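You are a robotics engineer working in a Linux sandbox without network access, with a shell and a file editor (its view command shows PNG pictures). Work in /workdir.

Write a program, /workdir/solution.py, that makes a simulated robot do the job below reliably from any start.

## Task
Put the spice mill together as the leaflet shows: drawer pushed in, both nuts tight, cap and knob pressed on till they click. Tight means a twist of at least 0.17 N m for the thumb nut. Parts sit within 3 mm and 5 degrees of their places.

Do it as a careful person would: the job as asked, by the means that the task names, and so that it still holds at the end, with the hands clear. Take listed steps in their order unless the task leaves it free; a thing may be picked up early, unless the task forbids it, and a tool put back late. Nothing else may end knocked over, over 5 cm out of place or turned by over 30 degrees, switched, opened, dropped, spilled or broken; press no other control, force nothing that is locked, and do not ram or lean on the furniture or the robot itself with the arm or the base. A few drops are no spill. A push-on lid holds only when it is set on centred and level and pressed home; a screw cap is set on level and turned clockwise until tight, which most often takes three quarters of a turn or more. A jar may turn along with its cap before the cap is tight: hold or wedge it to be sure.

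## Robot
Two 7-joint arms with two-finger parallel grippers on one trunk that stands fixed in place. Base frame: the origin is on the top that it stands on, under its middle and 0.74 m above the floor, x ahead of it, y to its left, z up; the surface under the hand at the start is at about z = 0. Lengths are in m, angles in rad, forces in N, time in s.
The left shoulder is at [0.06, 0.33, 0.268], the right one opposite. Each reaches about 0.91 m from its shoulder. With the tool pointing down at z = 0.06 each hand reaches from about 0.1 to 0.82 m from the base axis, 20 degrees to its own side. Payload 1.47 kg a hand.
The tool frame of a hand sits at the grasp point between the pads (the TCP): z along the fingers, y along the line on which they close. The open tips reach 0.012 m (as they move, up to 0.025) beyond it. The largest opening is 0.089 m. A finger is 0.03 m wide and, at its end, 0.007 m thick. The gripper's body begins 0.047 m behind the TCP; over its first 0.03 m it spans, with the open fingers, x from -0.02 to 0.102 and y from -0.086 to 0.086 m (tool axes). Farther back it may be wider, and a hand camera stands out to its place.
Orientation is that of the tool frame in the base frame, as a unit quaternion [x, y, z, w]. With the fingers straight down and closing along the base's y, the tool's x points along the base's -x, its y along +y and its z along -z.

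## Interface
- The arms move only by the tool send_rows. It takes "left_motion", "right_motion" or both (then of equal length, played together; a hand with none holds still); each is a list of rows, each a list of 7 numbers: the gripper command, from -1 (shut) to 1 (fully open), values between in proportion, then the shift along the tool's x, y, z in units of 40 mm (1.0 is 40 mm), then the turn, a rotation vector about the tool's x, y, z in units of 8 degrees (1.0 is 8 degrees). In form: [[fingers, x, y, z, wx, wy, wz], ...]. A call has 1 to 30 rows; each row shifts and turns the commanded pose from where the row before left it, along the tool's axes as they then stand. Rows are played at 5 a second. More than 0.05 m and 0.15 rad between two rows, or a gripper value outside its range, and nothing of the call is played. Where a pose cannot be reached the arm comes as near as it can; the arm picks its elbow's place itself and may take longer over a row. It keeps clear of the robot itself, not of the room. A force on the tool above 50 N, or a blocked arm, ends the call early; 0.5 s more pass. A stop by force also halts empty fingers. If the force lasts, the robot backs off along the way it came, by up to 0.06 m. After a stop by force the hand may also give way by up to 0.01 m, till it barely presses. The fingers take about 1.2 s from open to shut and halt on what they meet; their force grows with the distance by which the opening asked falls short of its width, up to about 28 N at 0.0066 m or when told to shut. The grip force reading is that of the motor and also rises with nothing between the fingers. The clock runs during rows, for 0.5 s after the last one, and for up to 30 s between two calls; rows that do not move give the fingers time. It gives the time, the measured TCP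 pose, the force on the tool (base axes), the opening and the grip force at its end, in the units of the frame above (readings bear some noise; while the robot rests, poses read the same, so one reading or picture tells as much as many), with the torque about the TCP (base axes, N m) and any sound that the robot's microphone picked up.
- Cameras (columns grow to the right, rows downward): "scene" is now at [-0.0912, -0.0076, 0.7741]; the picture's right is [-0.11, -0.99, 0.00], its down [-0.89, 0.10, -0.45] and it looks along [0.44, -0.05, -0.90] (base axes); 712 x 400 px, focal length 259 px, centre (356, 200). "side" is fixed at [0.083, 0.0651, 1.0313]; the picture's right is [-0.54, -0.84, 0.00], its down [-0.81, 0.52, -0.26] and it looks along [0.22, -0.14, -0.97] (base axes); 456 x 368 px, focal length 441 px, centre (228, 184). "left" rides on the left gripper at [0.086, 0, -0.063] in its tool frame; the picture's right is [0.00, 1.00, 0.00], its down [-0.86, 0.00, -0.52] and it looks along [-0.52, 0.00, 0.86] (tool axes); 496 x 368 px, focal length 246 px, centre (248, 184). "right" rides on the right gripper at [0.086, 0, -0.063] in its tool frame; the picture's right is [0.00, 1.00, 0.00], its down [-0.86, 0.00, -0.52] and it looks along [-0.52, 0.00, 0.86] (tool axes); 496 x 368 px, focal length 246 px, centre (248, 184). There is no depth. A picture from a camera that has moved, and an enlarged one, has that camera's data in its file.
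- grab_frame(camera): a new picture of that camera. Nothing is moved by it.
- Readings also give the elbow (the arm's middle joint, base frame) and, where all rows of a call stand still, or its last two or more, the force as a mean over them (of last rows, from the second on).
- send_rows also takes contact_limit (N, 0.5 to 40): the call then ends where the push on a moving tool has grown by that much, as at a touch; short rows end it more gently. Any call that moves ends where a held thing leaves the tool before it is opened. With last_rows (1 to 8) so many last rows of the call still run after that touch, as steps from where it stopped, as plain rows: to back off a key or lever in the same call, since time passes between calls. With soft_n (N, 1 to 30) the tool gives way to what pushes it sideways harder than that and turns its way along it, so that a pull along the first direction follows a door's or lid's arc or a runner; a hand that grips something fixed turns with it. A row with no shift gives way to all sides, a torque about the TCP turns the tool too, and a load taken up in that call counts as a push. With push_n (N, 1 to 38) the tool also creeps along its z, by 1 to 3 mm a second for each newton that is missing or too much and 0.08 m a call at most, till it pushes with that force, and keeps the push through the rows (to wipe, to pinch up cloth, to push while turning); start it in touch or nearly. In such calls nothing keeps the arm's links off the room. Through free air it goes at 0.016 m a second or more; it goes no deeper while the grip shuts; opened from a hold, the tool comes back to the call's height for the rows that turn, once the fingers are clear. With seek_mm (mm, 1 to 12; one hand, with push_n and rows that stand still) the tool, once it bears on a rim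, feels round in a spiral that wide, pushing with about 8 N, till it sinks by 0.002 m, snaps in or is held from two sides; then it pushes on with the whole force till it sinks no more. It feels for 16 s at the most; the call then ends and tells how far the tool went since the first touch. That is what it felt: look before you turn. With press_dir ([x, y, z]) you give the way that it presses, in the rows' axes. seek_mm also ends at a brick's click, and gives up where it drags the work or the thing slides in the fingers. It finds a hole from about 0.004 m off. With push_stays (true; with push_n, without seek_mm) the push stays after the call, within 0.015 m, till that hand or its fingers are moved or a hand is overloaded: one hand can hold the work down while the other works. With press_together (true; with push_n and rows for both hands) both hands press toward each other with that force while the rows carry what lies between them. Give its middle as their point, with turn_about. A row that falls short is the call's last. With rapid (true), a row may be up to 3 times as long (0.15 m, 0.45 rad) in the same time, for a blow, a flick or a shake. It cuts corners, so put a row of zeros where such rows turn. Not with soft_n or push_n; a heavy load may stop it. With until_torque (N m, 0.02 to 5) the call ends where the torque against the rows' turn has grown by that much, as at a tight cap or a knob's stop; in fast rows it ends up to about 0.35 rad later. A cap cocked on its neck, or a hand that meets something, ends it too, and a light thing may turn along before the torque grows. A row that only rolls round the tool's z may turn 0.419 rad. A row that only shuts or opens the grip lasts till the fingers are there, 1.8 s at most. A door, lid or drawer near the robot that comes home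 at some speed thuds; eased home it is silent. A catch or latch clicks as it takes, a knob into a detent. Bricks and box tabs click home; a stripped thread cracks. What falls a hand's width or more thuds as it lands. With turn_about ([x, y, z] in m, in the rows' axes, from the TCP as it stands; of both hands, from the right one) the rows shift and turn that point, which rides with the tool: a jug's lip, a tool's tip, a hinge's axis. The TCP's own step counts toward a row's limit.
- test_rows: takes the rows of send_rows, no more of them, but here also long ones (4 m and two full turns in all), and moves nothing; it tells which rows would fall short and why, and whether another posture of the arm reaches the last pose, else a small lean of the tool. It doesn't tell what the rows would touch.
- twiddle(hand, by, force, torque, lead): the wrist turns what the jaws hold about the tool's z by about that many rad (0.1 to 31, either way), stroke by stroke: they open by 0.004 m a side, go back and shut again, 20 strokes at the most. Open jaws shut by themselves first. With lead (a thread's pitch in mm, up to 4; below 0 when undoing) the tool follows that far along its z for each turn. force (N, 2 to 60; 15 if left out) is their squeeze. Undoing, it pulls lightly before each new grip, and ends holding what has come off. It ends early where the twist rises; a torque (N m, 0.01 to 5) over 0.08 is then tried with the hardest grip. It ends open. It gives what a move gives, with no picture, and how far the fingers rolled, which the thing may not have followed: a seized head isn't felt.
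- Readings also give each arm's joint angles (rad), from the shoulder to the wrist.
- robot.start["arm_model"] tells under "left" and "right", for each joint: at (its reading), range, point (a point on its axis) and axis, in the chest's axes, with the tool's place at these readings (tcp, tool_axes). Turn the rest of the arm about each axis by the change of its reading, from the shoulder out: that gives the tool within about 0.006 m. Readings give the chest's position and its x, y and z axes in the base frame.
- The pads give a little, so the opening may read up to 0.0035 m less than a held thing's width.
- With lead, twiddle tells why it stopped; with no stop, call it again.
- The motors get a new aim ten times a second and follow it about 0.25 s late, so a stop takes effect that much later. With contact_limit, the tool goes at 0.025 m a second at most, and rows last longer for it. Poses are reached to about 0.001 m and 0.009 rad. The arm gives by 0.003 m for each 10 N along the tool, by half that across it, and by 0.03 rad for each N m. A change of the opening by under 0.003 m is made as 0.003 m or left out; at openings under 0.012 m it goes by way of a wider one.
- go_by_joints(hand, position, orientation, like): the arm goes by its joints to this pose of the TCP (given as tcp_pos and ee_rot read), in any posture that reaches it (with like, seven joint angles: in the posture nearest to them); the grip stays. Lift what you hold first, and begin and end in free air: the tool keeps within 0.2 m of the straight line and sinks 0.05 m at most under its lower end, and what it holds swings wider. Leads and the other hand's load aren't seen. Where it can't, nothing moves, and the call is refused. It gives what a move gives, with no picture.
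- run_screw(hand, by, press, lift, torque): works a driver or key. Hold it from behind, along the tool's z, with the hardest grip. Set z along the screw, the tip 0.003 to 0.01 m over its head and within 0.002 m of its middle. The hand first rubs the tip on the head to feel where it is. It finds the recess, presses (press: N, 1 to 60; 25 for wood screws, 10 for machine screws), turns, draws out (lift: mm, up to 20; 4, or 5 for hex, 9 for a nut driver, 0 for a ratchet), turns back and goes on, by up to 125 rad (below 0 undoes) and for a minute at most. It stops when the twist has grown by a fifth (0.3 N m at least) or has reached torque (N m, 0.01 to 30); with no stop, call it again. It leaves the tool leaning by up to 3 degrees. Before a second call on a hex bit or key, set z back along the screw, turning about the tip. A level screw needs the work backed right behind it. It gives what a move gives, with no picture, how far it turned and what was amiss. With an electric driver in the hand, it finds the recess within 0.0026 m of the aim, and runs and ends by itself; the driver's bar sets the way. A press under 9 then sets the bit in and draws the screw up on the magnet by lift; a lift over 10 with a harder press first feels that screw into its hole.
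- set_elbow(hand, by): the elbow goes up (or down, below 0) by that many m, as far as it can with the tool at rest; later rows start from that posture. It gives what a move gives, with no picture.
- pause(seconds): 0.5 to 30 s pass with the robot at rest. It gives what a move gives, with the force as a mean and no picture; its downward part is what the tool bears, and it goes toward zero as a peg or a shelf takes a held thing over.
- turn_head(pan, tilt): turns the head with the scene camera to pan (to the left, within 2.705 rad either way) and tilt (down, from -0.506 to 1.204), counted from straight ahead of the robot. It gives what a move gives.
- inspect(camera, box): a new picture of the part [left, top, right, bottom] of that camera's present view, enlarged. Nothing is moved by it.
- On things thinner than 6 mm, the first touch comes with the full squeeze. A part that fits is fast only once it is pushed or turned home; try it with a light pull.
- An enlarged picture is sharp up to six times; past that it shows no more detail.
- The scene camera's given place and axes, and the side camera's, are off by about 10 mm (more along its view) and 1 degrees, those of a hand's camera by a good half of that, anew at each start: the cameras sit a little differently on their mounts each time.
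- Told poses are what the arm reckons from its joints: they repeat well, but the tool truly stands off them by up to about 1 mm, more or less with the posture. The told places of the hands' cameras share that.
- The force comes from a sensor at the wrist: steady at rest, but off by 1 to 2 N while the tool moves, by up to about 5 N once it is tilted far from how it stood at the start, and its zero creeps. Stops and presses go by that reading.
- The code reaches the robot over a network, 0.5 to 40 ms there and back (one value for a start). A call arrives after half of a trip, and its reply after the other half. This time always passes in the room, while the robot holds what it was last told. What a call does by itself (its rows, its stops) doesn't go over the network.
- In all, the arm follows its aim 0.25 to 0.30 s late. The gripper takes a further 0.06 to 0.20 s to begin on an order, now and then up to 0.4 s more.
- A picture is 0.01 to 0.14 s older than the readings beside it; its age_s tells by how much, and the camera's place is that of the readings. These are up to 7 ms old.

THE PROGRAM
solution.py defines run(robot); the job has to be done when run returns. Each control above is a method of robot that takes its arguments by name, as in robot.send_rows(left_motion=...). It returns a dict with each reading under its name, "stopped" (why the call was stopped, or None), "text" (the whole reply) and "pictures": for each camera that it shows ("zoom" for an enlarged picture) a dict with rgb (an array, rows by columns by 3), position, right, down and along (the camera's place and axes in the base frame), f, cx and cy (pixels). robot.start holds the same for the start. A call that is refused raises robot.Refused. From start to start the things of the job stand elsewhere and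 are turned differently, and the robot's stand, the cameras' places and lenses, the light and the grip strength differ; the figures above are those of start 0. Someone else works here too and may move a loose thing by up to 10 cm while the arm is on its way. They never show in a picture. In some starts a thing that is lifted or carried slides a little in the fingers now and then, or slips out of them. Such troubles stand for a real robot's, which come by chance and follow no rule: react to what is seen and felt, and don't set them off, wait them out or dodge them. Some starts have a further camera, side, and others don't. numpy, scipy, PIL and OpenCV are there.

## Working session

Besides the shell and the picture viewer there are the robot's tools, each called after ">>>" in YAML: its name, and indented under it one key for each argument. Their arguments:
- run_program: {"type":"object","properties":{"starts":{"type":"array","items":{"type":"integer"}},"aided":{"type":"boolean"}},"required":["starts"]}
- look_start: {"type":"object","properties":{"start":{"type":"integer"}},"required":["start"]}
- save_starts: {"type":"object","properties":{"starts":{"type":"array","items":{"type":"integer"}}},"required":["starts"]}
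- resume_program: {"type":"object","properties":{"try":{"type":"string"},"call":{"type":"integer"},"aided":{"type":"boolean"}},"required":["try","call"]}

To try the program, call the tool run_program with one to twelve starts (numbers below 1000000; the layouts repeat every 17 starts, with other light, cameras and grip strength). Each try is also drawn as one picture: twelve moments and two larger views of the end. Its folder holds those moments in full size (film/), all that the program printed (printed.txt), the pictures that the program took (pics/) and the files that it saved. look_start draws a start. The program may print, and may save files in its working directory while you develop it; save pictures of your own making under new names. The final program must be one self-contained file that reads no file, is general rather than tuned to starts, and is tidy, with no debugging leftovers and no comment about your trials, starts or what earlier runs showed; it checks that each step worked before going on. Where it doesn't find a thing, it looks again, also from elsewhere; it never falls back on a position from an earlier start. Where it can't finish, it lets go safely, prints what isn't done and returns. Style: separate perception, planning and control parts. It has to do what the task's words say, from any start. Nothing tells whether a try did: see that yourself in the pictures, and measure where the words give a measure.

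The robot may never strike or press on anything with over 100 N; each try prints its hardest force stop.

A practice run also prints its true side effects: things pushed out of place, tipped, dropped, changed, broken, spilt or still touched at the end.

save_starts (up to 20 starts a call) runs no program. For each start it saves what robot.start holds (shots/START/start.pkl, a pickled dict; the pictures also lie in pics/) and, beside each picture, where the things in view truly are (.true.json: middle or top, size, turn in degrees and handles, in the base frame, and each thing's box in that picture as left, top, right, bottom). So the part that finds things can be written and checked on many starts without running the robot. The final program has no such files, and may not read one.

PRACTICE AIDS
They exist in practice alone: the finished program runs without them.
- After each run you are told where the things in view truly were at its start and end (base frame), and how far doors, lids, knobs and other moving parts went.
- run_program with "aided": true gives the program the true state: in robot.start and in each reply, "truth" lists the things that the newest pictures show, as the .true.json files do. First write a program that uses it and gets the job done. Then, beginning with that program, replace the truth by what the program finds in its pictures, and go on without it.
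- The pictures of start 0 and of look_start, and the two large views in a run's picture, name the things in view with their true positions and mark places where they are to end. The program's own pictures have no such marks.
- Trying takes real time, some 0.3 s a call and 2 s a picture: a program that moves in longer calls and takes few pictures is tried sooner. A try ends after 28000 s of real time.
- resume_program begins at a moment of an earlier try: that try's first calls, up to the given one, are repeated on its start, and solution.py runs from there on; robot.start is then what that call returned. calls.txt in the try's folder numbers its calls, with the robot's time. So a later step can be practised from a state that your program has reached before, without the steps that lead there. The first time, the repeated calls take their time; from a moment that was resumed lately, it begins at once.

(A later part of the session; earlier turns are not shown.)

```bash
cd /workdir && cat src/n_planner.py
```

```text
# ======================================================================================
# Planning: what a hand is to do
# ======================================================================================
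SIDES = {"left": 1, "right": -1}
LENS, SIGHT = np.array([86, 0, -63]) * MM, turn(-27 * DEG * EY) @ EZ
KNOB_STACK = 48 * MM
CLOCK = np.arange(12) * 30 * DEG
LIFT = [0.015 * EZ, 0.04 * EZ, 0.075 * EZ]
# Where the left hand surveys the table from: its place, its camera's side and its pitch in degrees.
OVERLOOKS = [((0.40, 0.20, 0.38), 0, 8), ((0.36, 0.27, 0.36), -90, 15), ((0.30, 0.08, 0.36), -30, -5)]
# Places of the left hand that a route may lead through.
HUBS = [(0.36, 0.14, 0.32), (0.34, -0.08, 0.30), (0.42, 0.34, 0.32)]


def looking_at(point, distance, camera_side, pitch):
    R = pointing_down(camera_side, pitch)
    return Pose(point - R @ (LENS + distance * SIGHT), R)


def cheapest(options, plan, patience=24, is_sound=bool):
    """The cheapest sound one of the first plans found. An option is a cost and the planning function's arguments."""
    best = None
    for cost, *arguments in sorted(options, key=lambda option: option[0]):
        if patience == 0 or best and cost >= best.cost:
            break
        if found := plan(*arguments):
            found, patience = copy.copy(found), patience - 1
            found.cost += cost
            best = found if (not best or found.cost < best.cost) and is_sound(found) else best
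    return best


class Stance:
    """How an arm brings its tool to a pose: from the last of the offsets of its way, where it has these joints."""

    def __init__(self, side, tool, way, joints, opening=None, cost=0.0):
        self.side, self.tool, self.way, self.joints = side, tool, way, joints
        self.opening, self.cost = opening, cost

    @property
    def poses(self):
        return [self.tool] + [self.tool.shifted(offset) for offset in self.way]

    @property
    def start(self):
        return self.poses[-1]


class Transfer:
    """A grasp, the stance in which it is taken, and the stance in which the part is let go."""

    def __init__(self, grasp, take, leave):
        self.grasp, self.take, self.leave, self.cost = grasp, take, leave, take.cost + leave.cost
        self.mounts = False


class Planner:
    def __init__(self, chains, scene):
        self.chains, self.scene = chains, scene
        self.rests = {side: self.in_the_open(side, (0.27, 0.5, 0.38), 0, 0) for side in SIDES}
        resting = {side: chains[side].body(rest.joints) + [empty_hand(WIDEST).body(rest.tool)]
                   for side, rest in self.rests.items()}
        self.arms = {side: resting[other] + shunned(chains[side], chains[other])
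                     for side, other in itertools.permutations(SIDES)}
        self.hubs = {side: [self.in_the_open(side, place, 0, 0).joints for place in HUBS] for side in SIDES}
        self.barred, self.leeway, self.busy = [], 0.0, None

    def in_the_open(self, side, place, camera_side, pitch):
        """A stance high over the table, given as for the left arm."""
        tool = Pose(np.array(place) * [1, SIDES[side], 1], pointing_down(SIDES[side] * camera_side * DEG, pitch * DEG))
        return Stance(side, tool, [], self.chains[side].solve(tool))

    def bar(self, stance):
        """Rule out a stance that did not work, and those close to it."""
        self.barred.append((stance.side, stance.tool))

    def rooms(self, things):
        return {side: Room(things + self.arms[side]) for side in SIDES}

    def strain(self, side, p, R):
        """How awkward tool poses are for an arm."""
        out = (p - 0.15 * R[..., 2] - self.chains[side].points[0])[..., :2]
        reach = np.linalg.norm(out, axis=-1)
        return (4 * (reach - 0.42) ** 2 + 6 * np.maximum(reach - 0.64, 0) + 0.1 * (1 - dots(out, R[..., :2, 0]) / reach)
                + 2.2 * (1 + R[..., 2, 2]) + 0.15 * (side != self.busy))

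    def is_barred(self, side, tool):
        return any(side == other and norm(tool.step_to(pose) * np.repeat([1, 0.06], 3)) < 0.025
                   for other, pose in self.barred)

    def reach(self, side, tool, way, room):
        """The stance for a tool pose and its way, if the arm can take it."""
        key = side, *np.rint(np.r_[tool.p * 60, tool.R.ravel() * 8, np.ravel(way) * 60])
        if key in room.out_of_reach or self.is_barred(side, tool):
            return None
        chain = self.chains[side]
        joints, cost = chain.solve(tool), 0.0
        for offset in [0 * EZ, *way]:
            joints = joints if joints is None else chain.follow(tool.shifted(offset), joints)
            if joints is None or room.for_arm(chain, joints) < 0:
                room.out_of_reach.add(key)
                return None
            cost = max(cost, 0.15 * abs(joints[4]) + 3 * max(0, 0.4 - abs(joints[5])) + max(0, joints[3] - 2.75) * 3)
        return Stance(side, tool, way, joints, cost=cost)

    def stance(self, side, tool, way, width, room, gripped=(), spares=(16 * MM, 8 * MM)):
        """The stance in which the fingers open and shut on something of a width, if there is room for it."""
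        shut = room.for_hand(tool, empty_hand(width))
        if shut < -self.leeway:
            return None
        gaps = {}
        for opening in (min(width + spare, WIDEST) for spare in spares):
            gap, boxes = shut, empty_hand(opening)
            for pose in (tool.shifted(offset) for offset in [0 * EZ, *way]):
                if gap >= -self.leeway:
                    gap = min([gap, room.for_hand(pose, boxes)] + [boxes.gap(pose, thing.cloud) for thing in gripped])
            gaps[opening] = gap
            if gap > 3 * MM:
                break
        opening = max(gaps, key=gaps.get)
        stance = self.reach(side, tool, way, room) if gaps[opening] >= -self.leeway else None
        if stance:
            stance.opening = opening
            stance.cost += 1.5 * max(0, 1 - gaps[opening] / (7 * MM)) ** 2
        return stance

    def transfer(self, thing, leaving, upright):
        """The best way to take a thing such that leaving(side, grasp) finds a stance to let it go in."""
        places, turns, widths, costs, families = grasp_table(thing.kind)
        p, R = thing.pose(places), thing.pose.R @ turns
        low = p[:, 2] + R[:, 2, 2] * tip_reach(widths) - abs(R[:, 2, 0]) * 15.6 * MM - abs(R[:, 2, 1]) * widths / 2
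        floor = ground(thing.corners, self.scene.fixed).min()
        likely = np.flatnonzero((R[:, 2, 2] < -0.38) & (abs(R[:, 2, 1]) < 0.5) & (low > floor))
        rooms, leaves = self.rooms(self.scene.without(thing)), {}
        lifts = (0.015, 0.04, 0.075 if thing.middle[2] < CASE_TOP else 0.11)

        def plan(side, k):
            grasp = Grasp(Pose(places[k], turns[k]), widths[k], (side, families[k]))
            if leaves.get(grasp.family, True) is None:
                return None
            tool = thing.pose * grasp.pose
            up = unit(EZ - tool.R[2, 1] * tool.R[:, 1])
            take = self.stance(side, tool, [up * lift for lift in lifts], grasp.width, rooms[side], [thing])
            if take and grasp.family not in leaves:
                leaves[grasp.family] = leaving(side, grasp)
            return take and leaves[grasp.family] and Transfer(grasp, take, leaves[grasp.family])

        def is_sound(transfer):
            return self.has_route(transfer.take, transfer.grasp.load(thing.kind), [thing])

        costs = costs[likely] + (R[likely, 2, 1] / 0.25) ** 2 + upright * (1 + turns[likely, 2, 2])
        return cheapest([(cost, side, k) for side in SIDES for cost, k in
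                         zip(costs + self.strain(side, p[likely], R[likely]), likely)], plan, 40, is_sound)

    def seating(self, seat, side, grasp, room):
        """The stance in which a held part is let go at its seat."""
        place, short = self.scene.place_of(seat), seat.short * (seat.kind is DRAWER)
        if seat.kind is NUT and (grasp.pose.R[2, 2] > -0.98 or norm(grasp.pose.p[:2]) > 7 * MM):
            return None
        way = [place.R @ (seat.way - short) * share for share in (0.25, 0.5, 1)]
        way.append(way[-1] + 0.04 * EZ)

        def plan(pose, tool):
            part = [] if seat.kind is DRAWER else [Thing.of(seat.kind, pose)]
            stance = self.stance(side, tool, way, grasp.width, room, part, (12 * MM, 8 * MM))
            if stance and seat.kind is NUT:
                stance.roll = self.free_roll(stance, place.p, room)
                stance.cost += 1 - 0.15 * stance.roll + norm(grasp.pose.p[:2]) / (5 * MM)
                return stance if stance.roll > 1.5 else None
            return stance

        poses = [place * level(short, yaw) for yaw in seat.yaws]
        return cheapest([(self.strain(side, tool.p, tool.R), pose, tool)
                         for pose in poses if (tool := pose * grasp.pose).R[2, 2] < 0.1], plan, 24 if seat.kind is NUT else 8)

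    def free_roll(self, stance, axis, room):
        """How far the tool can turn clockwise about the upright through a point."""
        most = TWIST_LIMIT - 0.1 - self.chains[stance.side].twist(stance.joints)
        for angle in np.arange(0.2, most, 0.2):
            if room.for_hand(stance.tool.turned(-angle * EZ, axis), empty_hand(stance.opening)) < 0:
                return angle - 0.2
        return most

    def screwing(self, seat, nut):
        """The stance in which the upright tool begins a stroke on a nut that is at its seat."""
        rooms, handle = self.rooms(self.scene.without(nut)), HANDLES[NUT][0]
        grasp = Grasp(Pose((11 * MM + tip_reach(handle.width)) * EZ, pointing_down(0)), handle.width)
        return cheapest([(0, side) for side in SIDES], lambda side: self.seating(seat, side, grasp, rooms[side]))

    def seat_rooms(self):
        """The rooms at the mill, once whatever lies loose in the way is cleared."""
        return self.rooms(self.scene.fixed + self.scene.mill)

    def mounting(self, thing, seat):
        rooms = self.seat_rooms()
        transfer = self.transfer(thing, lambda side, grasp: self.seating(seat, side, grasp, rooms[side]), True)
        if transfer:
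            transfer.mounts = True
        return transfer

    def sweep(self, stance, load=None):
        """What the hand and its load pass through in a stance."""
        boxes = Boxes(stance.opening, load)
        return [(pose, boxes) for pose in stance.poses]

    def in_the_way(self, sweep, things):
        return [thing for thing in things if thing.kind is not CUTTING_BOARD and swept_gap(sweep, thing.cloud) < 4 * MM]

    def free_spots(self, thing, sweep):
        """Level places in easy reach where a thing can lie clear of all else and of a sweep, each with its cost."""
        others, offsets = self.scene.without(thing), thing.mesh.points - thing.mesh.middle
        radius = max(np.linalg.norm(offsets[:, :2], axis=1).max(), offsets[:, 2].max())
        spots = np.array([(x, y, 0) for x in np.arange(0.13, 0.55, 0.015) for y in np.arange(-0.45, 0.45, 0.015)])
        around = np.array([heading(angle) for angle in np.arange(8) * np.pi / 4])
        heights = ground(spots[:, None] + around * (radius + 8 * MM), others)
        spots[:, 2] = heights[:, 0]
        points = Room(others).points
        gaps, far = (cKDTree(points[(points[:, 2] > low) & (points[:, 2] < 0.13), :2]).query(spots[:, :2])[0]
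                     for low in (-1, 0.07))
        reach = np.max([-abs(np.linalg.norm((spots - chain.points[0])[:, :2], axis=1) - 0.36)
                        for chain in self.chains.values()], 0)
        costs = (2 * np.maximum(0, 1 - (gaps - radius) / 0.05) ** 2 + 2 * np.maximum(0, 1 - far / 0.13) ** 2
                 + 20 * reach ** 2 + 0.5 * np.linalg.norm(spots - thing.middle, axis=1) + 0.3 * (spots[:, 2] < BOARD_TOP))
        shape = np.vstack([around * share * (radius + 0.015) + z * EZ
                           for share in (0.5, 1) for z in np.linspace(0.005, 2 * radius, 3)])
        found = []
        for k in np.argsort(costs):
            if (np.ptp(heights[k]) == 0 and gaps[k] > radius + 0.012 and spots[k, 2] < CASE_TOP
                    and all(norm(spots[k] - spot) > 0.028 for _, spot in found) and swept_gap(sweep, spots[k] + shape) > 0):
                found.append((costs[k], spots[k]))
                if len(found) == 24:
                    break
        return found

    def setting_down(self, kind, side, grasp, upright, spots, room, yaws=CLOCK):
        """The stance in which a held part is set down on one of the spots, upright or else on its side."""
        def askew(pitch):
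            tilt = Pose(R=pointing_down(0, pitch) @ grasp.pose.R.T).tilt
            return tilt / safe_tilt(kind) if upright else abs(tilt - (97 if kind is SPINDLE else 90) * DEG) / (12 * DEG)

        options = []
        for pitch in np.arange(-30, 61, 5) * DEG:
            part = Thing.of(kind, Pose(R=pointing_down(0, pitch)) * grasp.pose.inverse())
            tool = Pose(-np.r_[part.middle[:2], part.cloud[:, 2].min()], pointing_down(0, pitch))
            heights = tool(empty_hand(grasp.width).corners)[..., 2].min(1)
            drop = max(0, MM - heights[:6].min(), 6 * MM - heights[6:].min())
            if askew(pitch) <= 1 and drop < (6 if upright else 12) * MM:
                tools = [(cost, level(spot + drop * EZ, yaw) * tool) for cost, spot in spots for yaw in yaws]
                options += [(cost + askew(pitch) ** 2 + drop / (4 * MM) + self.strain(side, pose.p, pose.R), pose)
                            for cost, pose in tools]
        return cheapest(options, lambda tool: self.stance(side, tool, LIFT, grasp.width, room,
                                                          [Thing.of(kind, tool * grasp.pose.inverse())]), 3)

    def laying_down(self, side, held, grasp):
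        """A stance in which a held part is set down in any way on a free spot."""
        spots, room = self.free_spots(held, ()), self.rooms(self.scene.things)[side]
        return (self.setting_down(held.kind, side, grasp, True, spots, room)
                or self.setting_down(held.kind, side, grasp, False, spots, room))

    def shifting(self, thing, upright, sweep):
        """A transfer that leaves the thing on a free spot."""
        spots, rooms = self.free_spots(thing, sweep), self.rooms(self.scene.without(thing))
        return self.transfer(thing, lambda side, grasp: self.setting_down(thing.kind, side, grasp, upright, spots, rooms[side]), upright)

    def turning_over(self, thing, seat):
        """A transfer that lays a part on its side, pointing the way that suits its next move best."""
        first, before = self.shifting(thing, False, ()), thing.pose
        if not first:
            return None
        side, grasp = first.take.side, first.grasp
        spots, room = self.free_spots(thing, ()), self.rooms(self.scene.without(thing))[side]

        def plan(yaw):
            leave = self.setting_down(thing.kind, side, grasp, False, spots, room, [yaw])
            if not leave:
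                return None
            thing.pose = leave.tool * grasp.pose.inverse()
            thing.pose = thing.pose.raised((ground(thing.cloud, self.scene.fixed) - thing.cloud[:, 2]).max())
            direct = seat.kind is not NUT and self.mounting(thing, seat)
            sequel, thing.pose = direct or self.shifting(thing, True, ()), before
            leave.cost += sequel.cost + 3 * (not direct) if sequel else 20
            return Transfer(grasp, first.take, leave)

        return cheapest([(0, yaw) for yaw in np.arange(8) * 45 * DEG], plan) or first

    def at_a_pinch(self, plan):
        """What a planning function finds; if it finds nothing, what it finds when the hand may brush past things."""
        found = plan()
        if not found:
            self.leeway = 2 * MM
            found, self.leeway = plan(), 0.0
        return found

    def next_move(self, thing, seat):
        """The transfer that mounts a part, or else one that leaves it lying better for that."""
        return self.at_a_pinch(lambda: self.mounting(thing, seat) or self.shifting(thing, True, ())
                               or self.turning_over(thing, seat))

    def pushing(self, knob):
        """A transfer of the drawer's knob from where it is to where it belongs."""
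        rooms, place = self.rooms(self.scene.fixed + [self.scene.case]), self.scene.place_of(SEATS[0])
        over = place.R @ [0, -8 * MM, tip_reach(DRAWER_KNOB_WIDTH) - 7 * MM]

        def plan(side, R):
            take, leave = (self.stance(side, Pose(point + over, R), LIFT, DRAWER_KNOB_WIDTH, rooms[side])
                           for point in (knob, place(DRAWER_KNOB + 1.5 * MM * EZ)))
            return take and leave and Transfer(None, take, leave)

        turns = [pointing_down(place.yaw + angle) for angle in (np.pi / 2, -np.pi / 2)]
        return cheapest([(self.strain(side, knob, R), side, R) for side in SIDES for R in turns], plan)

    def gripping(self, point, width, yaws, gripped, spares=(16 * MM, 8 * MM)):
        """The stance of an upright tool whose tips shut about a point, with the camera toward one of the yaws."""
        rooms = self.rooms(self.scene.without(*gripped))
        tools = [Pose(point + tip_reach(width) * EZ, pointing_down(yaw)) for yaw in yaws]
        return cheapest([(self.strain(side, tool.p, tool.R), side, tool) for side in SIDES for tool in tools],
                        lambda side, tool: self.stance(side, tool, [0.02 * EZ, 0.06 * EZ], width, rooms[side], (), spares))

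    def pinching(self, crank, knob):
        """The stance of a level tool with one finger under the crank's end and the other over the knob."""
        rooms, options = self.rooms(self.scene.without(crank, knob)), []
        frame = level(crank.pose.p, crank.pose.yaw)
        for side, angle, sense in itertools.product(SIDES, np.arange(-90, 91, 15) * DEG, (1, -1)):
            y, z = sense * EZ, -frame.R @ heading(angle)
            middle = frame([CRANK_PIN[0], 0, KNOB_STACK / 2 - MM]) - z * (tip_reach(KNOB_STACK) - 13 * MM)
            options.append((0.3 * angle ** 2, side, Pose(middle, np.c_[cross(y, z), y, z])))

        def plan(side, tool):
            way = [-tool.R[:, 2] * 0.025, -tool.R[:, 2] * 0.055, -tool.R[:, 2] * 0.055 + 0.09 * EZ]
            return self.stance(side, tool, way, KNOB_STACK, rooms[side], [crank, knob], [18 * MM])

        return cheapest(options, plan)

    def drawer_can_go_in(self, case):
        """Whether, with the case at a pose, a hand has room to put the drawer in and to pinch the knob on."""
        trial = copy.copy(self)
        trial.scene = copy.copy(self.scene)
        trial.scene.mill, trial.scene.loose, trial.barred = [Thing.of(CASE, case)], [], []
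        rooms = trial.seat_rooms()
        grasps = [Grasp(Pose((0, 0.014, 0.013 + tip_reach(0.08)), pointing_down(s * np.pi / 2)), 0.08) for s in (1, -1)]
        stances = [(grasp, trial.seating(SEATS[0], side, grasp, rooms[side])) for side in SIDES for grasp in grasps]
        return (any(stance and not self.in_the_way(self.sweep(stance, grasp.load(DRAWER)), self.scene.fixed)
                    for grasp, stance in stances)
                and trial.pinching(*(Thing.of(seat.kind, case * Pose(seat.place)) for seat in (SEATS[-3], SEATS[-1]))))

    def turning_case(self):
        """The stance in which the case is gripped to turn its front to the robot, and the sweep of that turn."""
        case, rooms = self.scene.case, self.rooms(self.scene.fixed)
        inward = unit((self.scene.first(CUTTING_BOARD).pose.p - case.pose.p) * EX)

        def plan(side, grasp, shift, angle):
            moved = case.pose.shifted(shift)
            path = [case.pose] + [moved.turned(angle * share * EZ) for share in np.linspace(0, 1, 19)]
            tools = [pose * grasp.pose for pose in path]
            boxes = Boxes(grasp.width, grasp.load(CASE))
            sweep = [(tool, boxes) for tool in tools]
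            if self.in_the_way(sweep, self.scene.fixed):
                return None
            stance = self.reach(side, tools[0], [0.02 * EZ, 0.07 * EZ], rooms[side])
            joints = stance and stance.joints
            for tool in tools:
                joints = joints if joints is None else self.chains[side].follow(tool, joints, swivel=0.0, margin=0.25)
            if joints is None or not self.drawer_can_go_in(path[-1]):
                return None
            stance.opening, stance.grasp, stance.sweep = grasp.width + 9 * MM, grasp, sweep
            return stance

        grasps = [Grasp(Pose((0, edge * 0.037, 0.067 + tip_reach(0.043)), pointing_down(camera)), 0.043)
                  for edge in (1, -1) for camera in (0, np.pi)]
        facing = wrap(-np.pi / 2 - case.pose.yaw)
        shifts = [inward * x + EY * y for x in (0, 0.015, 0.03, 0.045) for y in (0, 0.02, -0.02)]
        return cheapest([(10 * norm(shift) + 0.1 * abs(angle + off) + abs(off), side, grasp, shift, angle + off)
                         for side in SIDES for grasp in grasps for shift in shifts for off in (0, 0.5, -0.5)
                         for angle in (facing, facing - np.sign(facing) * 2 * np.pi) if abs(angle) < 4], plan, 3)

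    def over_board(self, side, along):
        """A stance in which the hand's camera sees its fingers against the board."""
        R, point = pointing_down(0, 25 * DEG), self.scene.first(CUTTING_BOARD).middle + [-0.02, SIDES[side] * along, 0]
        return self.reach(side, Pose(point + R @ unit(LENS) * 0.2, R), [], self.rooms(self.scene.things)[side])

    def viewpoint(self, thing, earlier, sides=SIDES):
        """A stance from which a hand's camera sees a thing well, and from elsewhere than the earlier eyes."""
        others, rooms = self.scene.without(thing), self.rooms(self.scene.things)
        boxes, middle = empty_hand(WIDEST), thing.middle
        points = thing.pose(thing.mesh.surface(30)[0])
        options = []
        for side, yaw, pitch, far in itertools.product(sides, np.arange(16) * np.pi / 8, (-12, 5, 22), (0, 0.07)):
            tool = looking_at(middle, max(0.19, 2.8 * thing.mesh.radius) + far, yaw, pitch * DEG)
            alike = max((unit(tool(LENS) - middle) @ unit(eye - middle) for eye in earlier), default=0)
            end_on = abs(tool.R @ SIGHT @ thing.pose.R[:, 2]) if thing.kind is CAP else 1
            cost = 5 * far + 0.01 * pitch + 0.12 + 3 * max(alike, 0) ** 4 + 4 * max(0.6 - end_on, 0)
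            options.append((cost + self.strain(side, tool.p, tool.R), side, tool))

        def plan(side, tool):
            stance = self.reach(side, tool, [], rooms[side]) if rooms[side].for_hand(tool, boxes, 20 * MM) > 15 * MM else None
            if stance:
                stance.cost += 4 * (met_behind(tool(LENS), points, others)[0] < -2 * MM).mean()
            return stance

        return cheapest(options, plan, 20, self.has_route)

    def routes(self, side, joints, opening, load, stance, ignored=()):
        """Free routes to the start of a stance: how far up, the poses across, and how far down. Direct ones come first."""
        chain, room = self.chains[side], Room(self.scene.without(*ignored) + self.arms[side])
        boxes = Boxes(opening, load)

        def rising(q):
            heights = {0: q}
            for rise in (0.04, 0.08, 0.14, 0.2):
                tool = chain.forward(heights[0])[0].raised(rise)
                q = chain.follow(tool, q, margin=0.03)
                if q is None or room.for_hand(tool, empty_hand(opening)) < 0 or room.for_arm(chain, q) < 0:
                    break
                heights[rise] = q
            return heights

        def across(a, b):
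            steps, tools = int(max(np.abs(b - a)[:4].max() / 0.03, np.abs(b - a).max() / 0.06)) + 2, []
            for k in range(1, steps):
                q = a + (b - a) * k / steps
                tools.append(chain.forward(q)[0])
                needed = min(15 * MM, 2 * MM * (min(k, steps - k) - 1))
                if room.for_hand(tools[-1], boxes, 20 * MM) < needed or room.for_arm(chain, q) < 0:
                    return None
            return tools

        def legs(starts, ends):
            for up, down in sorted(itertools.product(starts, ends), key=sum):
                if tools := across(starts[up], ends[down]):
                    yield up, tools, down

        here, there = rising(joints), rising(stance.joints)
        for up, tools, down in itertools.islice(legs(here, there), 2):
            yield up, tools + [stance.start.raised(down)], down
        for hub in self.hubs[side]:
            hub = {0: np.r_[hub[:6], (joints[6] + stance.joints[6]) / 2]}
            for up, first, _ in itertools.islice(legs(here, hub), 1):
                for _, second, down in itertools.islice(legs(hub, there), 1):
                    yield up, first + second + [stance.start.raised(down)], down

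    def has_route(self, stance, load=None, ignored=()):
        """Whether the arm can get from its rest to a stance."""
        return any(self.routes(stance.side, self.rests[stance.side].joints, stance.opening or WIDEST, load, stance, ignored))
```

```bash
cd /workdir && cat src/m_grasps.py; cat /tmp/c.py; cat dev/st.py
```

```text
# ======================================================================================
# Planning: where parts can be held
# ======================================================================================
class Handle:
    """An upright patch on which the pads may bear, in mm. The fingers close across it in each of its frames."""

    def __init__(self, width, zs, xs=(0, 0), at=(0, 0, 0), yaws=range(0, 360, 15), cost=0.0):
        self.width, self.cost = width * MM, cost
        self.frames = [level(np.array(at) * MM, yaw * DEG) for yaw in yaws]
        self.patch = np.array([(x, 0, z) for x in np.linspace(*xs, 5) for z in np.linspace(*zs, 25)]) * MM

    @classmethod
    def end_to_end(cls, length, radius):
        """The two ends of a round part, for when it lies where the fingers have no room beside it."""
        handle = cls(length, (-radius, radius), (-radius, radius), cost=3)
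        handle.frames = [Pose(length / 2 * MM * EZ, turn(sense * np.pi / 2 * EX)) for sense in (1, -1)]
        return handle

    def holds(self):
        """Tool poses, before the yaw, in which the pads cover enough of the patch; each with its cost."""
        middle = self.patch.mean(0)
        for R in (pointing_down(0, pitch * DEG) for pitch in range(-180, 180, 15)):
            x, _, z = ((self.patch - middle) @ R).T
            for tips in np.arange(z.max() + 7 * MM, z.min() + 4.9 * MM, -max(MM, np.ptp(z) / 10)):
                for aside in np.array([0, 5, -5, 9, -9]) * MM:
                    held = (abs(x - aside) < 13.5 * MM) & (z < tips - 1.4 * MM) & (z > tips - 37 * MM)
                    extent = np.hypot(np.ptp(x[held]), np.ptp(z[held])) if held.any() else 0
                    if extent > 4 * MM:
                        cost = (max(0, 1 - extent / (14 * MM)) + abs(aside) / (40 * MM)
                                + np.hypot(x[held].mean(), z[held].mean()) / (60 * MM))
                        yield Pose(middle + R @ [aside, 0, tips - tip_reach(self.width)], R), self.cost + cost


HANDLES = {
    DRAWER: [Handle(width, (14, 33), xs=(-12, 12), at=(x, 18, 0), yaws=(90, 270), cost=cost)
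             for width, x, cost in ((80, 0, 0), (5.2, 37.4, 1.5), (5.2, -37.4, 1.5))],
    SPINDLE: [Handle(10, (50, 86)), Handle(34, (4, 11), cost=4)],
    RING: [Handle(55, (16.5, 24.5)), Handle(40.7, (0.5, 15), cost=0.5)],
    HOPPER: [Handle(22.6, (40, 51.5)), Handle(67.6, (0.5, 15), cost=1)],
    NUT: [Handle(23.4, (10.5, 21)), Handle(15.7, (0.5, 10), cost=0.7), Handle.end_to_end(22, 5)],
    WHEEL: [Handle(32.8, (0.5, 7.8))],
    CRANK: [Handle(22, (0.5, 11.5)), Handle(8, (8, 24), at=(82, 0, 0), cost=2)],
    CAP: [Handle(20, (0.5, 15.5)), Handle.end_to_end(16, 6)],
    KNOB: [Handle(29.7, (25.5, 34)), Handle(19.8, (1, 19)), Handle.end_to_end(40, 5)],
}


class Grasp:
    """The tool's pose in a part's frame. Grasps of one family differ only by a spin that does not show."""

    def __init__(self, pose, width, family=None):
        self.pose, self.width, self.family = pose, width, family

    def load(self, kind):
        """The part in the tool's frame."""
        return Thing.of(kind, self.pose.inverse())


@functools.cache
def grasp_table(kind):
    """All grasps of a kind, as arrays of places, turns, widths, costs and families."""
    rows = []
    for handle in HANDLES[kind]:
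        for pose, cost in handle.holds():
            first, fits = len(rows), None
            for tool in (frame * pose for frame in handle.frames):
                if fits is None or not kind.is_round:
                    fits = empty_hand(handle.width + 3 * MM).gap(tool, kind.mesh.cloud) >= 0
                if fits:
                    rows.append((tool.p, tool.R, handle.width, cost, first if kind.is_round else len(rows)))
    return [np.array(column) for column in zip(*rows)]


def safe_tilt(kind):
    """How far a part may lean as it is let go, and still rock onto its foot."""
    foot = kind.mesh.points[kind.mesh.points[:, 2] < 0.1 * MM]
    return min(0.5 * np.arctan2(np.ptp(foot[:, :2], axis=0).min() / 2, kind.mesh.middle[2]), 20 * DEG)
exec(open('/workdir/dev/st.py').read())
sc,P=state('043_start3/state0764.pkl'); k=sc.first(KNOB)
th,views,others=load('/workdir/runs/043_start3/d0778_part.pkl'); refit_part(th,views,others); k.pose=th.pose
print(k.middle,k.pose.R[:,2])
places,turns,widths,costs,fam=grasp_table(KNOB); print(Counter(np.round(widths*1000)))
rooms=P.rooms(sc.without(k))
p,R=k.pose(places),k.pose.R@turns
low = p[:, 2] + R[:, 2, 2] * tip_reach(widths) - abs(R[:, 2, 0]) * 15.6 * MM - abs(R[:, 2, 1]) * widths / 2
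C=Counter()
for i in np.flatnonzero((R[:,2,2]<-.38)&(abs(R[:,2,1])<.5)&(low>0)):
    T=Pose(p[i],R[i]); up=unit(EZ-T.R[2,1]*T.R[:,1]); way=[up*l for l in(.015,.04,.075)]
    for s in SIDES:
        g=[rooms[s].for_hand(T.shifted(o),empty_hand(widths[i]+.008)) for o in [0*EZ]+way]
        r=min(g)>=0 and P.reach(s,T,way,rooms[s])
        C[s,round(widths[i]*1000),'hand%d'%np.argmax(np.array(g)<0) if min(g)<0 else 'ok' if r else 'arm']+=1
        if r: print(s,widths[i],f't{180-T.tilt/DEG:.0f} az{T.yaw/DEG:.0f}',np.array(g)*1000,P.has_route(r))
print(C)
t0=time.time(); print(desc(P.next_move(k,SEATS[-1])),time.time()-t0)
exec(open('/workdir/dev/dd.py').read())
def state(path):
    st=pickle.load(open('/workdir/runs/'+path,'rb')); s=st['start']
    chest=Pose(s["chest position"],orthonormal(np.array(s["chest axes"]).T)); CH={k:Chain(s['arm_model'][k],chest) for k in SIDES}
    sc=Scene(); f,sc.mill,sc.loose=_unpack(st['scene']); sc.fixed+=f
    return sc,Planner(CH,sc)
def desc(tr):
    if not tr: return None
    a,b=tr.take,tr.leave
    return f"{'mount' if tr.mounts else 'shift'} {a.side[0]} w{tr.grasp.width*1000:.0f} take(t{180-a.tool.tilt/DEG:.0f} az{a.tool.yaw/DEG:.0f} o{a.opening*1000:.0f} {a.tool.p*1000}) leave(t{180-b.tool.tilt/DEG:.0f} az{b.tool.yaw/DEG:.0f} o{b.opening*1000:.0f} {b.tool.p*1000}) c{tr.cost:.1f}"
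```

```bash
cd /workdir && cat src/o_control.py src/p_mover.py
```

```text
# ======================================================================================
# Control: the robot's hands and head
# ======================================================================================
class Setback(Exception):
    """Something went wrong that a new try may mend."""


class NoWay(Setback):
    """An arm cannot get to where it is wanted."""


def plain(values):
    return [float(value) for value in values]


class Hand:
    """One arm. Its aim is the commanded pose of the tool; its load is a thing in the tool's frame."""

    def __init__(self, rig, side, chain, start):
        self.rig, self.side, self.chain, self.camera = rig, side, chain, Camera(0.005, 0.01)
        self.read(start)
        self.aim, self.asked, self.load, self.width = self.pose, WIDEST, None, 0.0
        self.stance = self.source = None
        self.lens = View.of(self.camera, [[start["pictures"][side]]], [])
        self.mount = self.pose.inverse() * self.lens.told

    def read(self, reply):
        if self.side + "_tcp_pos" in reply:
            position, quaternion, self.force, self.torque, self.joints, opening = (
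                np.array(reply[f"{self.side}_{name}"], float)
                for name in ("tcp_pos", "ee_rot", "force", "moment", "joint angles", "opening"))
            self.pose, self.opening = Pose(position, Rotation.from_quat(quaternion).as_matrix()), float(opening)

    @property
    def held(self):
        return Thing.of(self.load.kind, self.pose * self.load.pose)

    @property
    def grasp(self):
        return Grasp(self.load.pose.inverse(), self.width)

    @property
    def twist(self):
        return self.chain.twist(self.joints)

    def holds(self, width):
        """Whether the shut fingers stand as they would on something of this width."""
        return max(width - 5 * MM, 0.6 * MM) < self.opening < width + 3.5 * MM

    def finish(self, reply, goal):
        """Take note of how a move ended; returns why it was stopped, if it was."""
        stopped, off = reply["stopped"], self.pose.step_to(goal)
        fell_short = not stopped and (norm(off[:3]) > (8 + 0.6 * norm(self.force)) * MM or norm(off[3:]) > 0.12)
        self.aim = self.pose if stopped or fell_short else goal
        if self.load and self.opening < max(0.6 * self.width - 3 * MM, 0.6 * MM):
            lost, self.load = self.load, None
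            raise Setback(f"the {lost.kind.name} slipped out of the fingers")
        if fell_short:
            raise Setback("the arm fell short")
        return stopped

    def motion(self, poses):
        """The rows that lead from the aim through the poses."""
        return {self.side + "_motion": [
            plain([2 * self.asked / WIDEST - 1, *a.local(b.p) / 0.04, *turn_vector(a.R.T @ b.R) / (8 * DEG)])
            for a, b in zip([self.aim, *poses], poses)]}

    def can_follow(self, poses):
        return "fall short" not in self.rig.call("test_rows", **self.motion(poses))["text"]

    def play(self, poses, **options):
        """Send the tool through the poses, one row each."""
        for first in range(0, len(poses), 30):
            some = poses[first:first + 30]
            if stopped := self.finish(self.rig.call("send_rows", **self.motion(some), **options), some[-1]):
                return stopped
        return None

    def line(self, goal, step, angle=0.12):
        way = self.aim.step_to(goal)
        count = int(max(norm(way[:3]) / step, norm(way[3:]) / angle)) + 1
        return [self.aim.stepped(way * (k + 1) / count) for k in range(count)]

    def along(self, curve, step=42 * MM, angle=0.135):
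        """Poses in even steps along a curve that is given as many poses."""
        curve = [self.aim, *curve]
        ways = [a.step_to(b) for a, b in zip(curve, curve[1:])]
        run = np.cumsum([0] + [max(norm(way[:3]) / step, norm(way[3:]) / angle, 1e-6) for way in ways])
        marks = np.interp(np.linspace(0, run[-1], int(run[-1]) + 2)[1:-1], run, np.arange(len(run)))
        return [curve[int(mark)].stepped(ways[int(mark)] * (mark % 1)) for mark in marks] + curve[-1:]

    def goal_for(self, target):
        """The aim that brings the tool to the target, should it stand clearly off its aim now."""
        off = self.pose.step_to(self.aim)
        return target.stepped(off * np.repeat([norm(off[:3]) > 2 * MM, norm(off[3:]) > 0.02], 3))

    def follow(self, poses):
        if stopped := self.play(poses):
            raise Setback(stopped)

    def move(self, target, step=25 * MM):
        self.follow(self.line(self.goal_for(target), step))

    def nudge(self, by, step=25 * MM):
        self.follow(self.line(self.aim.shifted(by), step))

    def feel(self, target, limit=3.0, step=2 * MM):
        """Go toward the target till something is touched; tells whether it was."""
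        return bool(self.play(self.line(self.goal_for(target), step), contact_limit=limit))

    def creep(self, target, step):
        """Go to the target, where nothing should be touched on the way."""
        if self.feel(target, 4, step) and norm(self.pose.p - target.p) > 4 * MM:
            raise Setback("the hand met something on its way")

    def roll(self, angle, step=0.4, **options):
        """Turn the tool about its own axis."""
        count = int(abs(angle) / step) + 1
        return self.play([self.aim * level((0, 0, 0), angle * (k + 1) / count) for k in range(count)], **options)

    def swing(self, target, joints):
        reply = self.rig.call("go_by_joints", hand=self.side, position=plain(target.p),
                              orientation=plain(Rotation.from_matrix(target.R).as_quat()), like=plain(joints))
        if stopped := self.finish(reply, target):
            raise Setback(stopped)

    def anchor(self, joints):
        """Raise the elbow if it has sunk below that of the given joints, and tell the robot the aim afresh."""
        if self.chain.elbow(self.joints)[2] < self.chain.elbow(joints)[2] - 8 * MM:
            self.rig.call("set_elbow", hand=self.side, by=0.2)
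        with contextlib.suppress(Setback):
            self.swing(self.aim, self.joints)

    def set_opening(self, opening):
        if opening != self.asked:
            self.asked, self.load = min(opening, WIDEST), None
            self.play([self.aim] * (3 if opening == 0 else 1))

    def look(self, points, margin):
        """An enlarged view of what lies about the points."""
        self.rig.call("pause", seconds=0.5)
        self.lens.told = self.pose * self.mount
        pixels = self.lens.project((np.reshape(points, (-1, 1, 3)) + CUBE * margin * 0.7).reshape(-1, 3))
        size = np.array(self.lens.rgb.shape[1::-1])
        low, high = np.clip(pixels.min(0), 0, size), np.clip(pixels.max(0), 0, size)
        extent = size * np.clip(((high - low) / size).max(), 1 / 6, 1)
        corner = np.clip((low + high - extent) / 2, 0, size - extent)
        return self.rig.view(self.side, corner, extent)


class Rig:
    """The robot as a whole, and the sounds that it has heard."""

    def __init__(self, robot):
        start = robot.start
        chest = Pose(start["chest position"], orthonormal(np.array(start["chest axes"]).T))
        self.robot, self.sounds, self.head = robot, "", Camera(0.01, 0.017)
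        self.hands = {side: Hand(self, side, Chain(start["arm_model"][side], chest), start) for side in SIDES}
        self.sizes = {name: np.array(picture["rgb"].shape[1::-1]) for name, picture in start["pictures"].items()}

    def call(self, control, **arguments):
        try:
            reply = getattr(self.robot, control)(**arguments)
        except self.robot.Refused as refusal:
            raise Setback(str(refusal)) from None
        for hand in self.hands.values():
            hand.read(reply)
        self.sounds += str(reply.get("heard") or "")
        return reply

    def view(self, name, corner, extent, columns=1, rows=1):
        """What a camera sees, from enlarged pictures of the given extent that are laid side by side."""
        corner, extent = np.rint(corner).astype(int), np.floor(extent).astype(int)
        tiles = [[self.call("inspect", camera=name, box=np.r_[corner + extent * [c, r], corner + extent * [c + 1, r + 1]]
                            .clip(0, np.tile(self.sizes[name], 2)).tolist())["pictures"]["zoom"]
                  for c in range(columns)] for r in range(rows)]
        body = []
        for side, hand in self.hands.items():
            body += [Thing(finger_mesh(hand.opening), hand.pose), *hand.chain.body(hand.joints)[:5]]
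            if side != name:
                body += [empty_hand(hand.opening).body(hand.pose), *hand.chain.body(hand.joints)[5:]]
        return View.of(self.hands[name].camera if name in self.hands else self.head, tiles, body)

    def head_view(self, tilt):
        self.call("turn_head", pan=0.0, tilt=tilt)
        size = self.sizes["scene"]
        return self.view("scene", size * [1 / 8, 1 / 4], size / 4, 3, 2)

    def wide_view(self, side):
        self.call("pause", seconds=0.5)
        return self.view(side, (0, 0), self.sizes[side] / 2, 2, 2)
# ======================================================================================
# Control: going to stances, taking parts up, and working them in
# ======================================================================================
PECKS = [heading(angle)[:2] * radius * MM for radius, count in ((0, 1), (0.9, 5), (1.8, 8))
         for angle in radius + np.arange(count) * 2 * np.pi / count]
GIVE = 0.2 * MM  # how far the tool yields to each newton from the side


class Mover:
    """Moves one arm at a time; the other waits at its side."""

    def __init__(self, rig, planner):
        self.rig, self.planner, self.scene = rig, planner, planner.scene

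    @contextlib.contextmanager
    def relying_on(self, stance):
        """A setback in this block rules the stance out."""
        try:
            yield
        except Setback:
            self.planner.bar(stance)
            raise

    def go(self, hand, stance):
        """Take a hand to the start of a stance; tells whether there was a route."""
        is_empty = stance.opening is not None and not hand.load
        if is_empty:
            hand.set_opening(min(hand.asked, max(stance.opening, 15 * MM)))
        for up, across, down in self.planner.routes(hand.side, hand.joints, hand.opening, hand.load, stance):
            if hand.can_follow([hand.aim.raised(up), *across[::-len(across) // 18][::-1], *stance.poses[::-1]]):
                break
        else:
            return False
        hand.stance = None
        if up:
            hand.nudge(up * EZ, 30 * MM)
        hand.follow(hand.along(across))
        if down:
            hand.nudge(-down * EZ, 20 * MM)
        hand.anchor(stance.joints)
        hand.stance = stance
        if is_empty:
            hand.set_opening(stance.opening)
        return True

    def park(self, hand):
        rest = self.planner.rests[hand.side]
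        if norm(hand.pose.step_to(rest.tool)) > 0.03 and not self.go(hand, rest):
            rises = np.arange(rest.tool.p[2] + 0.03 - hand.pose.p[2], 0, -0.05)
            hand.nudge(next((rise for rise in rises if hand.can_follow([hand.aim.raised(rise)])), 0) * EZ)
            hand.swing(rest.tool, rest.joints)
        elif np.abs(hand.joints - rest.joints).max() > 1:
            hand.swing(rest.tool, rest.joints)
        hand.stance = rest

    def travel(self, stance):
        """Bring a hand to where the way of a stance begins, and return that hand."""
        if not stance:
            raise NoWay("there is no room for the hand")
        hand, self.planner.busy = self.rig.hands[stance.side], stance.side
        for other in self.rig.hands.values():
            if other is not hand:
                self.park(other)
        with self.relying_on(stance):
            if not self.go(hand, stance):
                self.park(hand)
                if not self.go(hand, stance):
                    raise NoWay("there is no free way for the arm")
        return hand

    def withdraw(self, hand):
        """Go back along the way of the hand's stance; without a load, let go of whatever is gripped."""
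        stance = hand.stance
        if stance and stance.way:
            if not hand.load:
                hand.set_opening(stance.opening)
            corner, start = stance.poses[-2:]
            for goal, leg in ((corner, unit(stance.way[-2])), (start, unit(start.p - corner.p))):
                if (left := (goal.p - hand.pose.p) @ leg) > 2 * MM:
                    hand.nudge(left * leg, 12 * MM)

    def close_in(self, hand, tool):
        """Feel the way from the start of the hand's stance to a tool pose."""
        with self.relying_on(hand.stance):
            hand.creep(tool.shifted(hand.stance.way[-2]), 5 * MM)
            hand.creep(tool, 3.5 * MM)

    def grip(self, hand, width):
        hand.set_opening(0)
        if not hand.holds(width):
            self.planner.bar(hand.stance)
            raise Setback("the fingers did not shut on the part")

    def pick(self, hand, thing, grasp):
        self.close_in(hand, thing.pose * grasp.pose)
        self.grip(hand, grasp.width)
        self.scene.loose.remove(thing)
        hand.load, hand.width, hand.source = grasp.load(thing.kind), grasp.width, hand.stance
        self.withdraw(hand)

    def release(self, hand, among):
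        """Let go of the load, which then counts among the given things, and go straight up from it."""
        thing, stance = hand.held, hand.stance
        among.append(thing)
        hand.set_opening(stance.opening)
        if unit(stance.way[0]) @ EZ < 0.5:
            hand.stance = Stance(hand.side, hand.pose, [0.04 * EZ, 0.08 * EZ], hand.joints, stance.opening)
        self.withdraw(hand)
        return thing

    def put_down(self, stance):
        hand = self.travel(stance)
        if not hand.feel(stance.poses[1], 4, 5 * MM):
            hand.feel(stance.tool, 3, 3 * MM)
        return self.release(hand, self.scene.loose)

    def work_in(self, hand, tool, out, limit=3.0, overrun=2.5 * MM, slack=3.5 * MM):
        """Feel the load home to a tool pose against the direction out: yield to its guides, peck round on an edge."""
        across = turn_between(EZ, out)[:, :2]
        calm, best, offset = hand.force, np.inf, np.zeros(2)
        for _ in range(24):
            hand.feel(tool.shifted(across @ offset - overrun * out), limit)
            left, aside = (hand.pose.p - tool.p) @ out, (hand.force - calm) @ across
            if left < slack:
                return
            if left < best - MM:
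                best, centre, pecks, yields = left, offset, iter(PECKS), 0
            if norm(aside) > 1.7 and yields < 3:
                offset = centre = (hand.pose.p - tool.p) @ across + GIVE * aside
                yields += 1
            elif (peck := next(pecks, None)) is not None:
                offset = centre + peck
            else:
                break
            hand.nudge(2 * MM * out)
            hand.feel(tool.shifted(across @ offset + (left + 2 * MM) * out), limit)
        raise Setback(f"the {hand.load.kind.name} does not go into its place")

    def come_clear(self):
        """After a setback: back out, and put what is held where it was taken from, or else on a free spot."""
        for hand in self.rig.hands.values():
            self.withdraw(hand)
            if hand.load and self.planner.is_barred(hand.side, hand.source.tool):
                self.put_down(self.planner.laying_down(hand.side, hand.held, hand.grasp) or hand.source)
            elif hand.load:
                self.put_down(hand.source)
```

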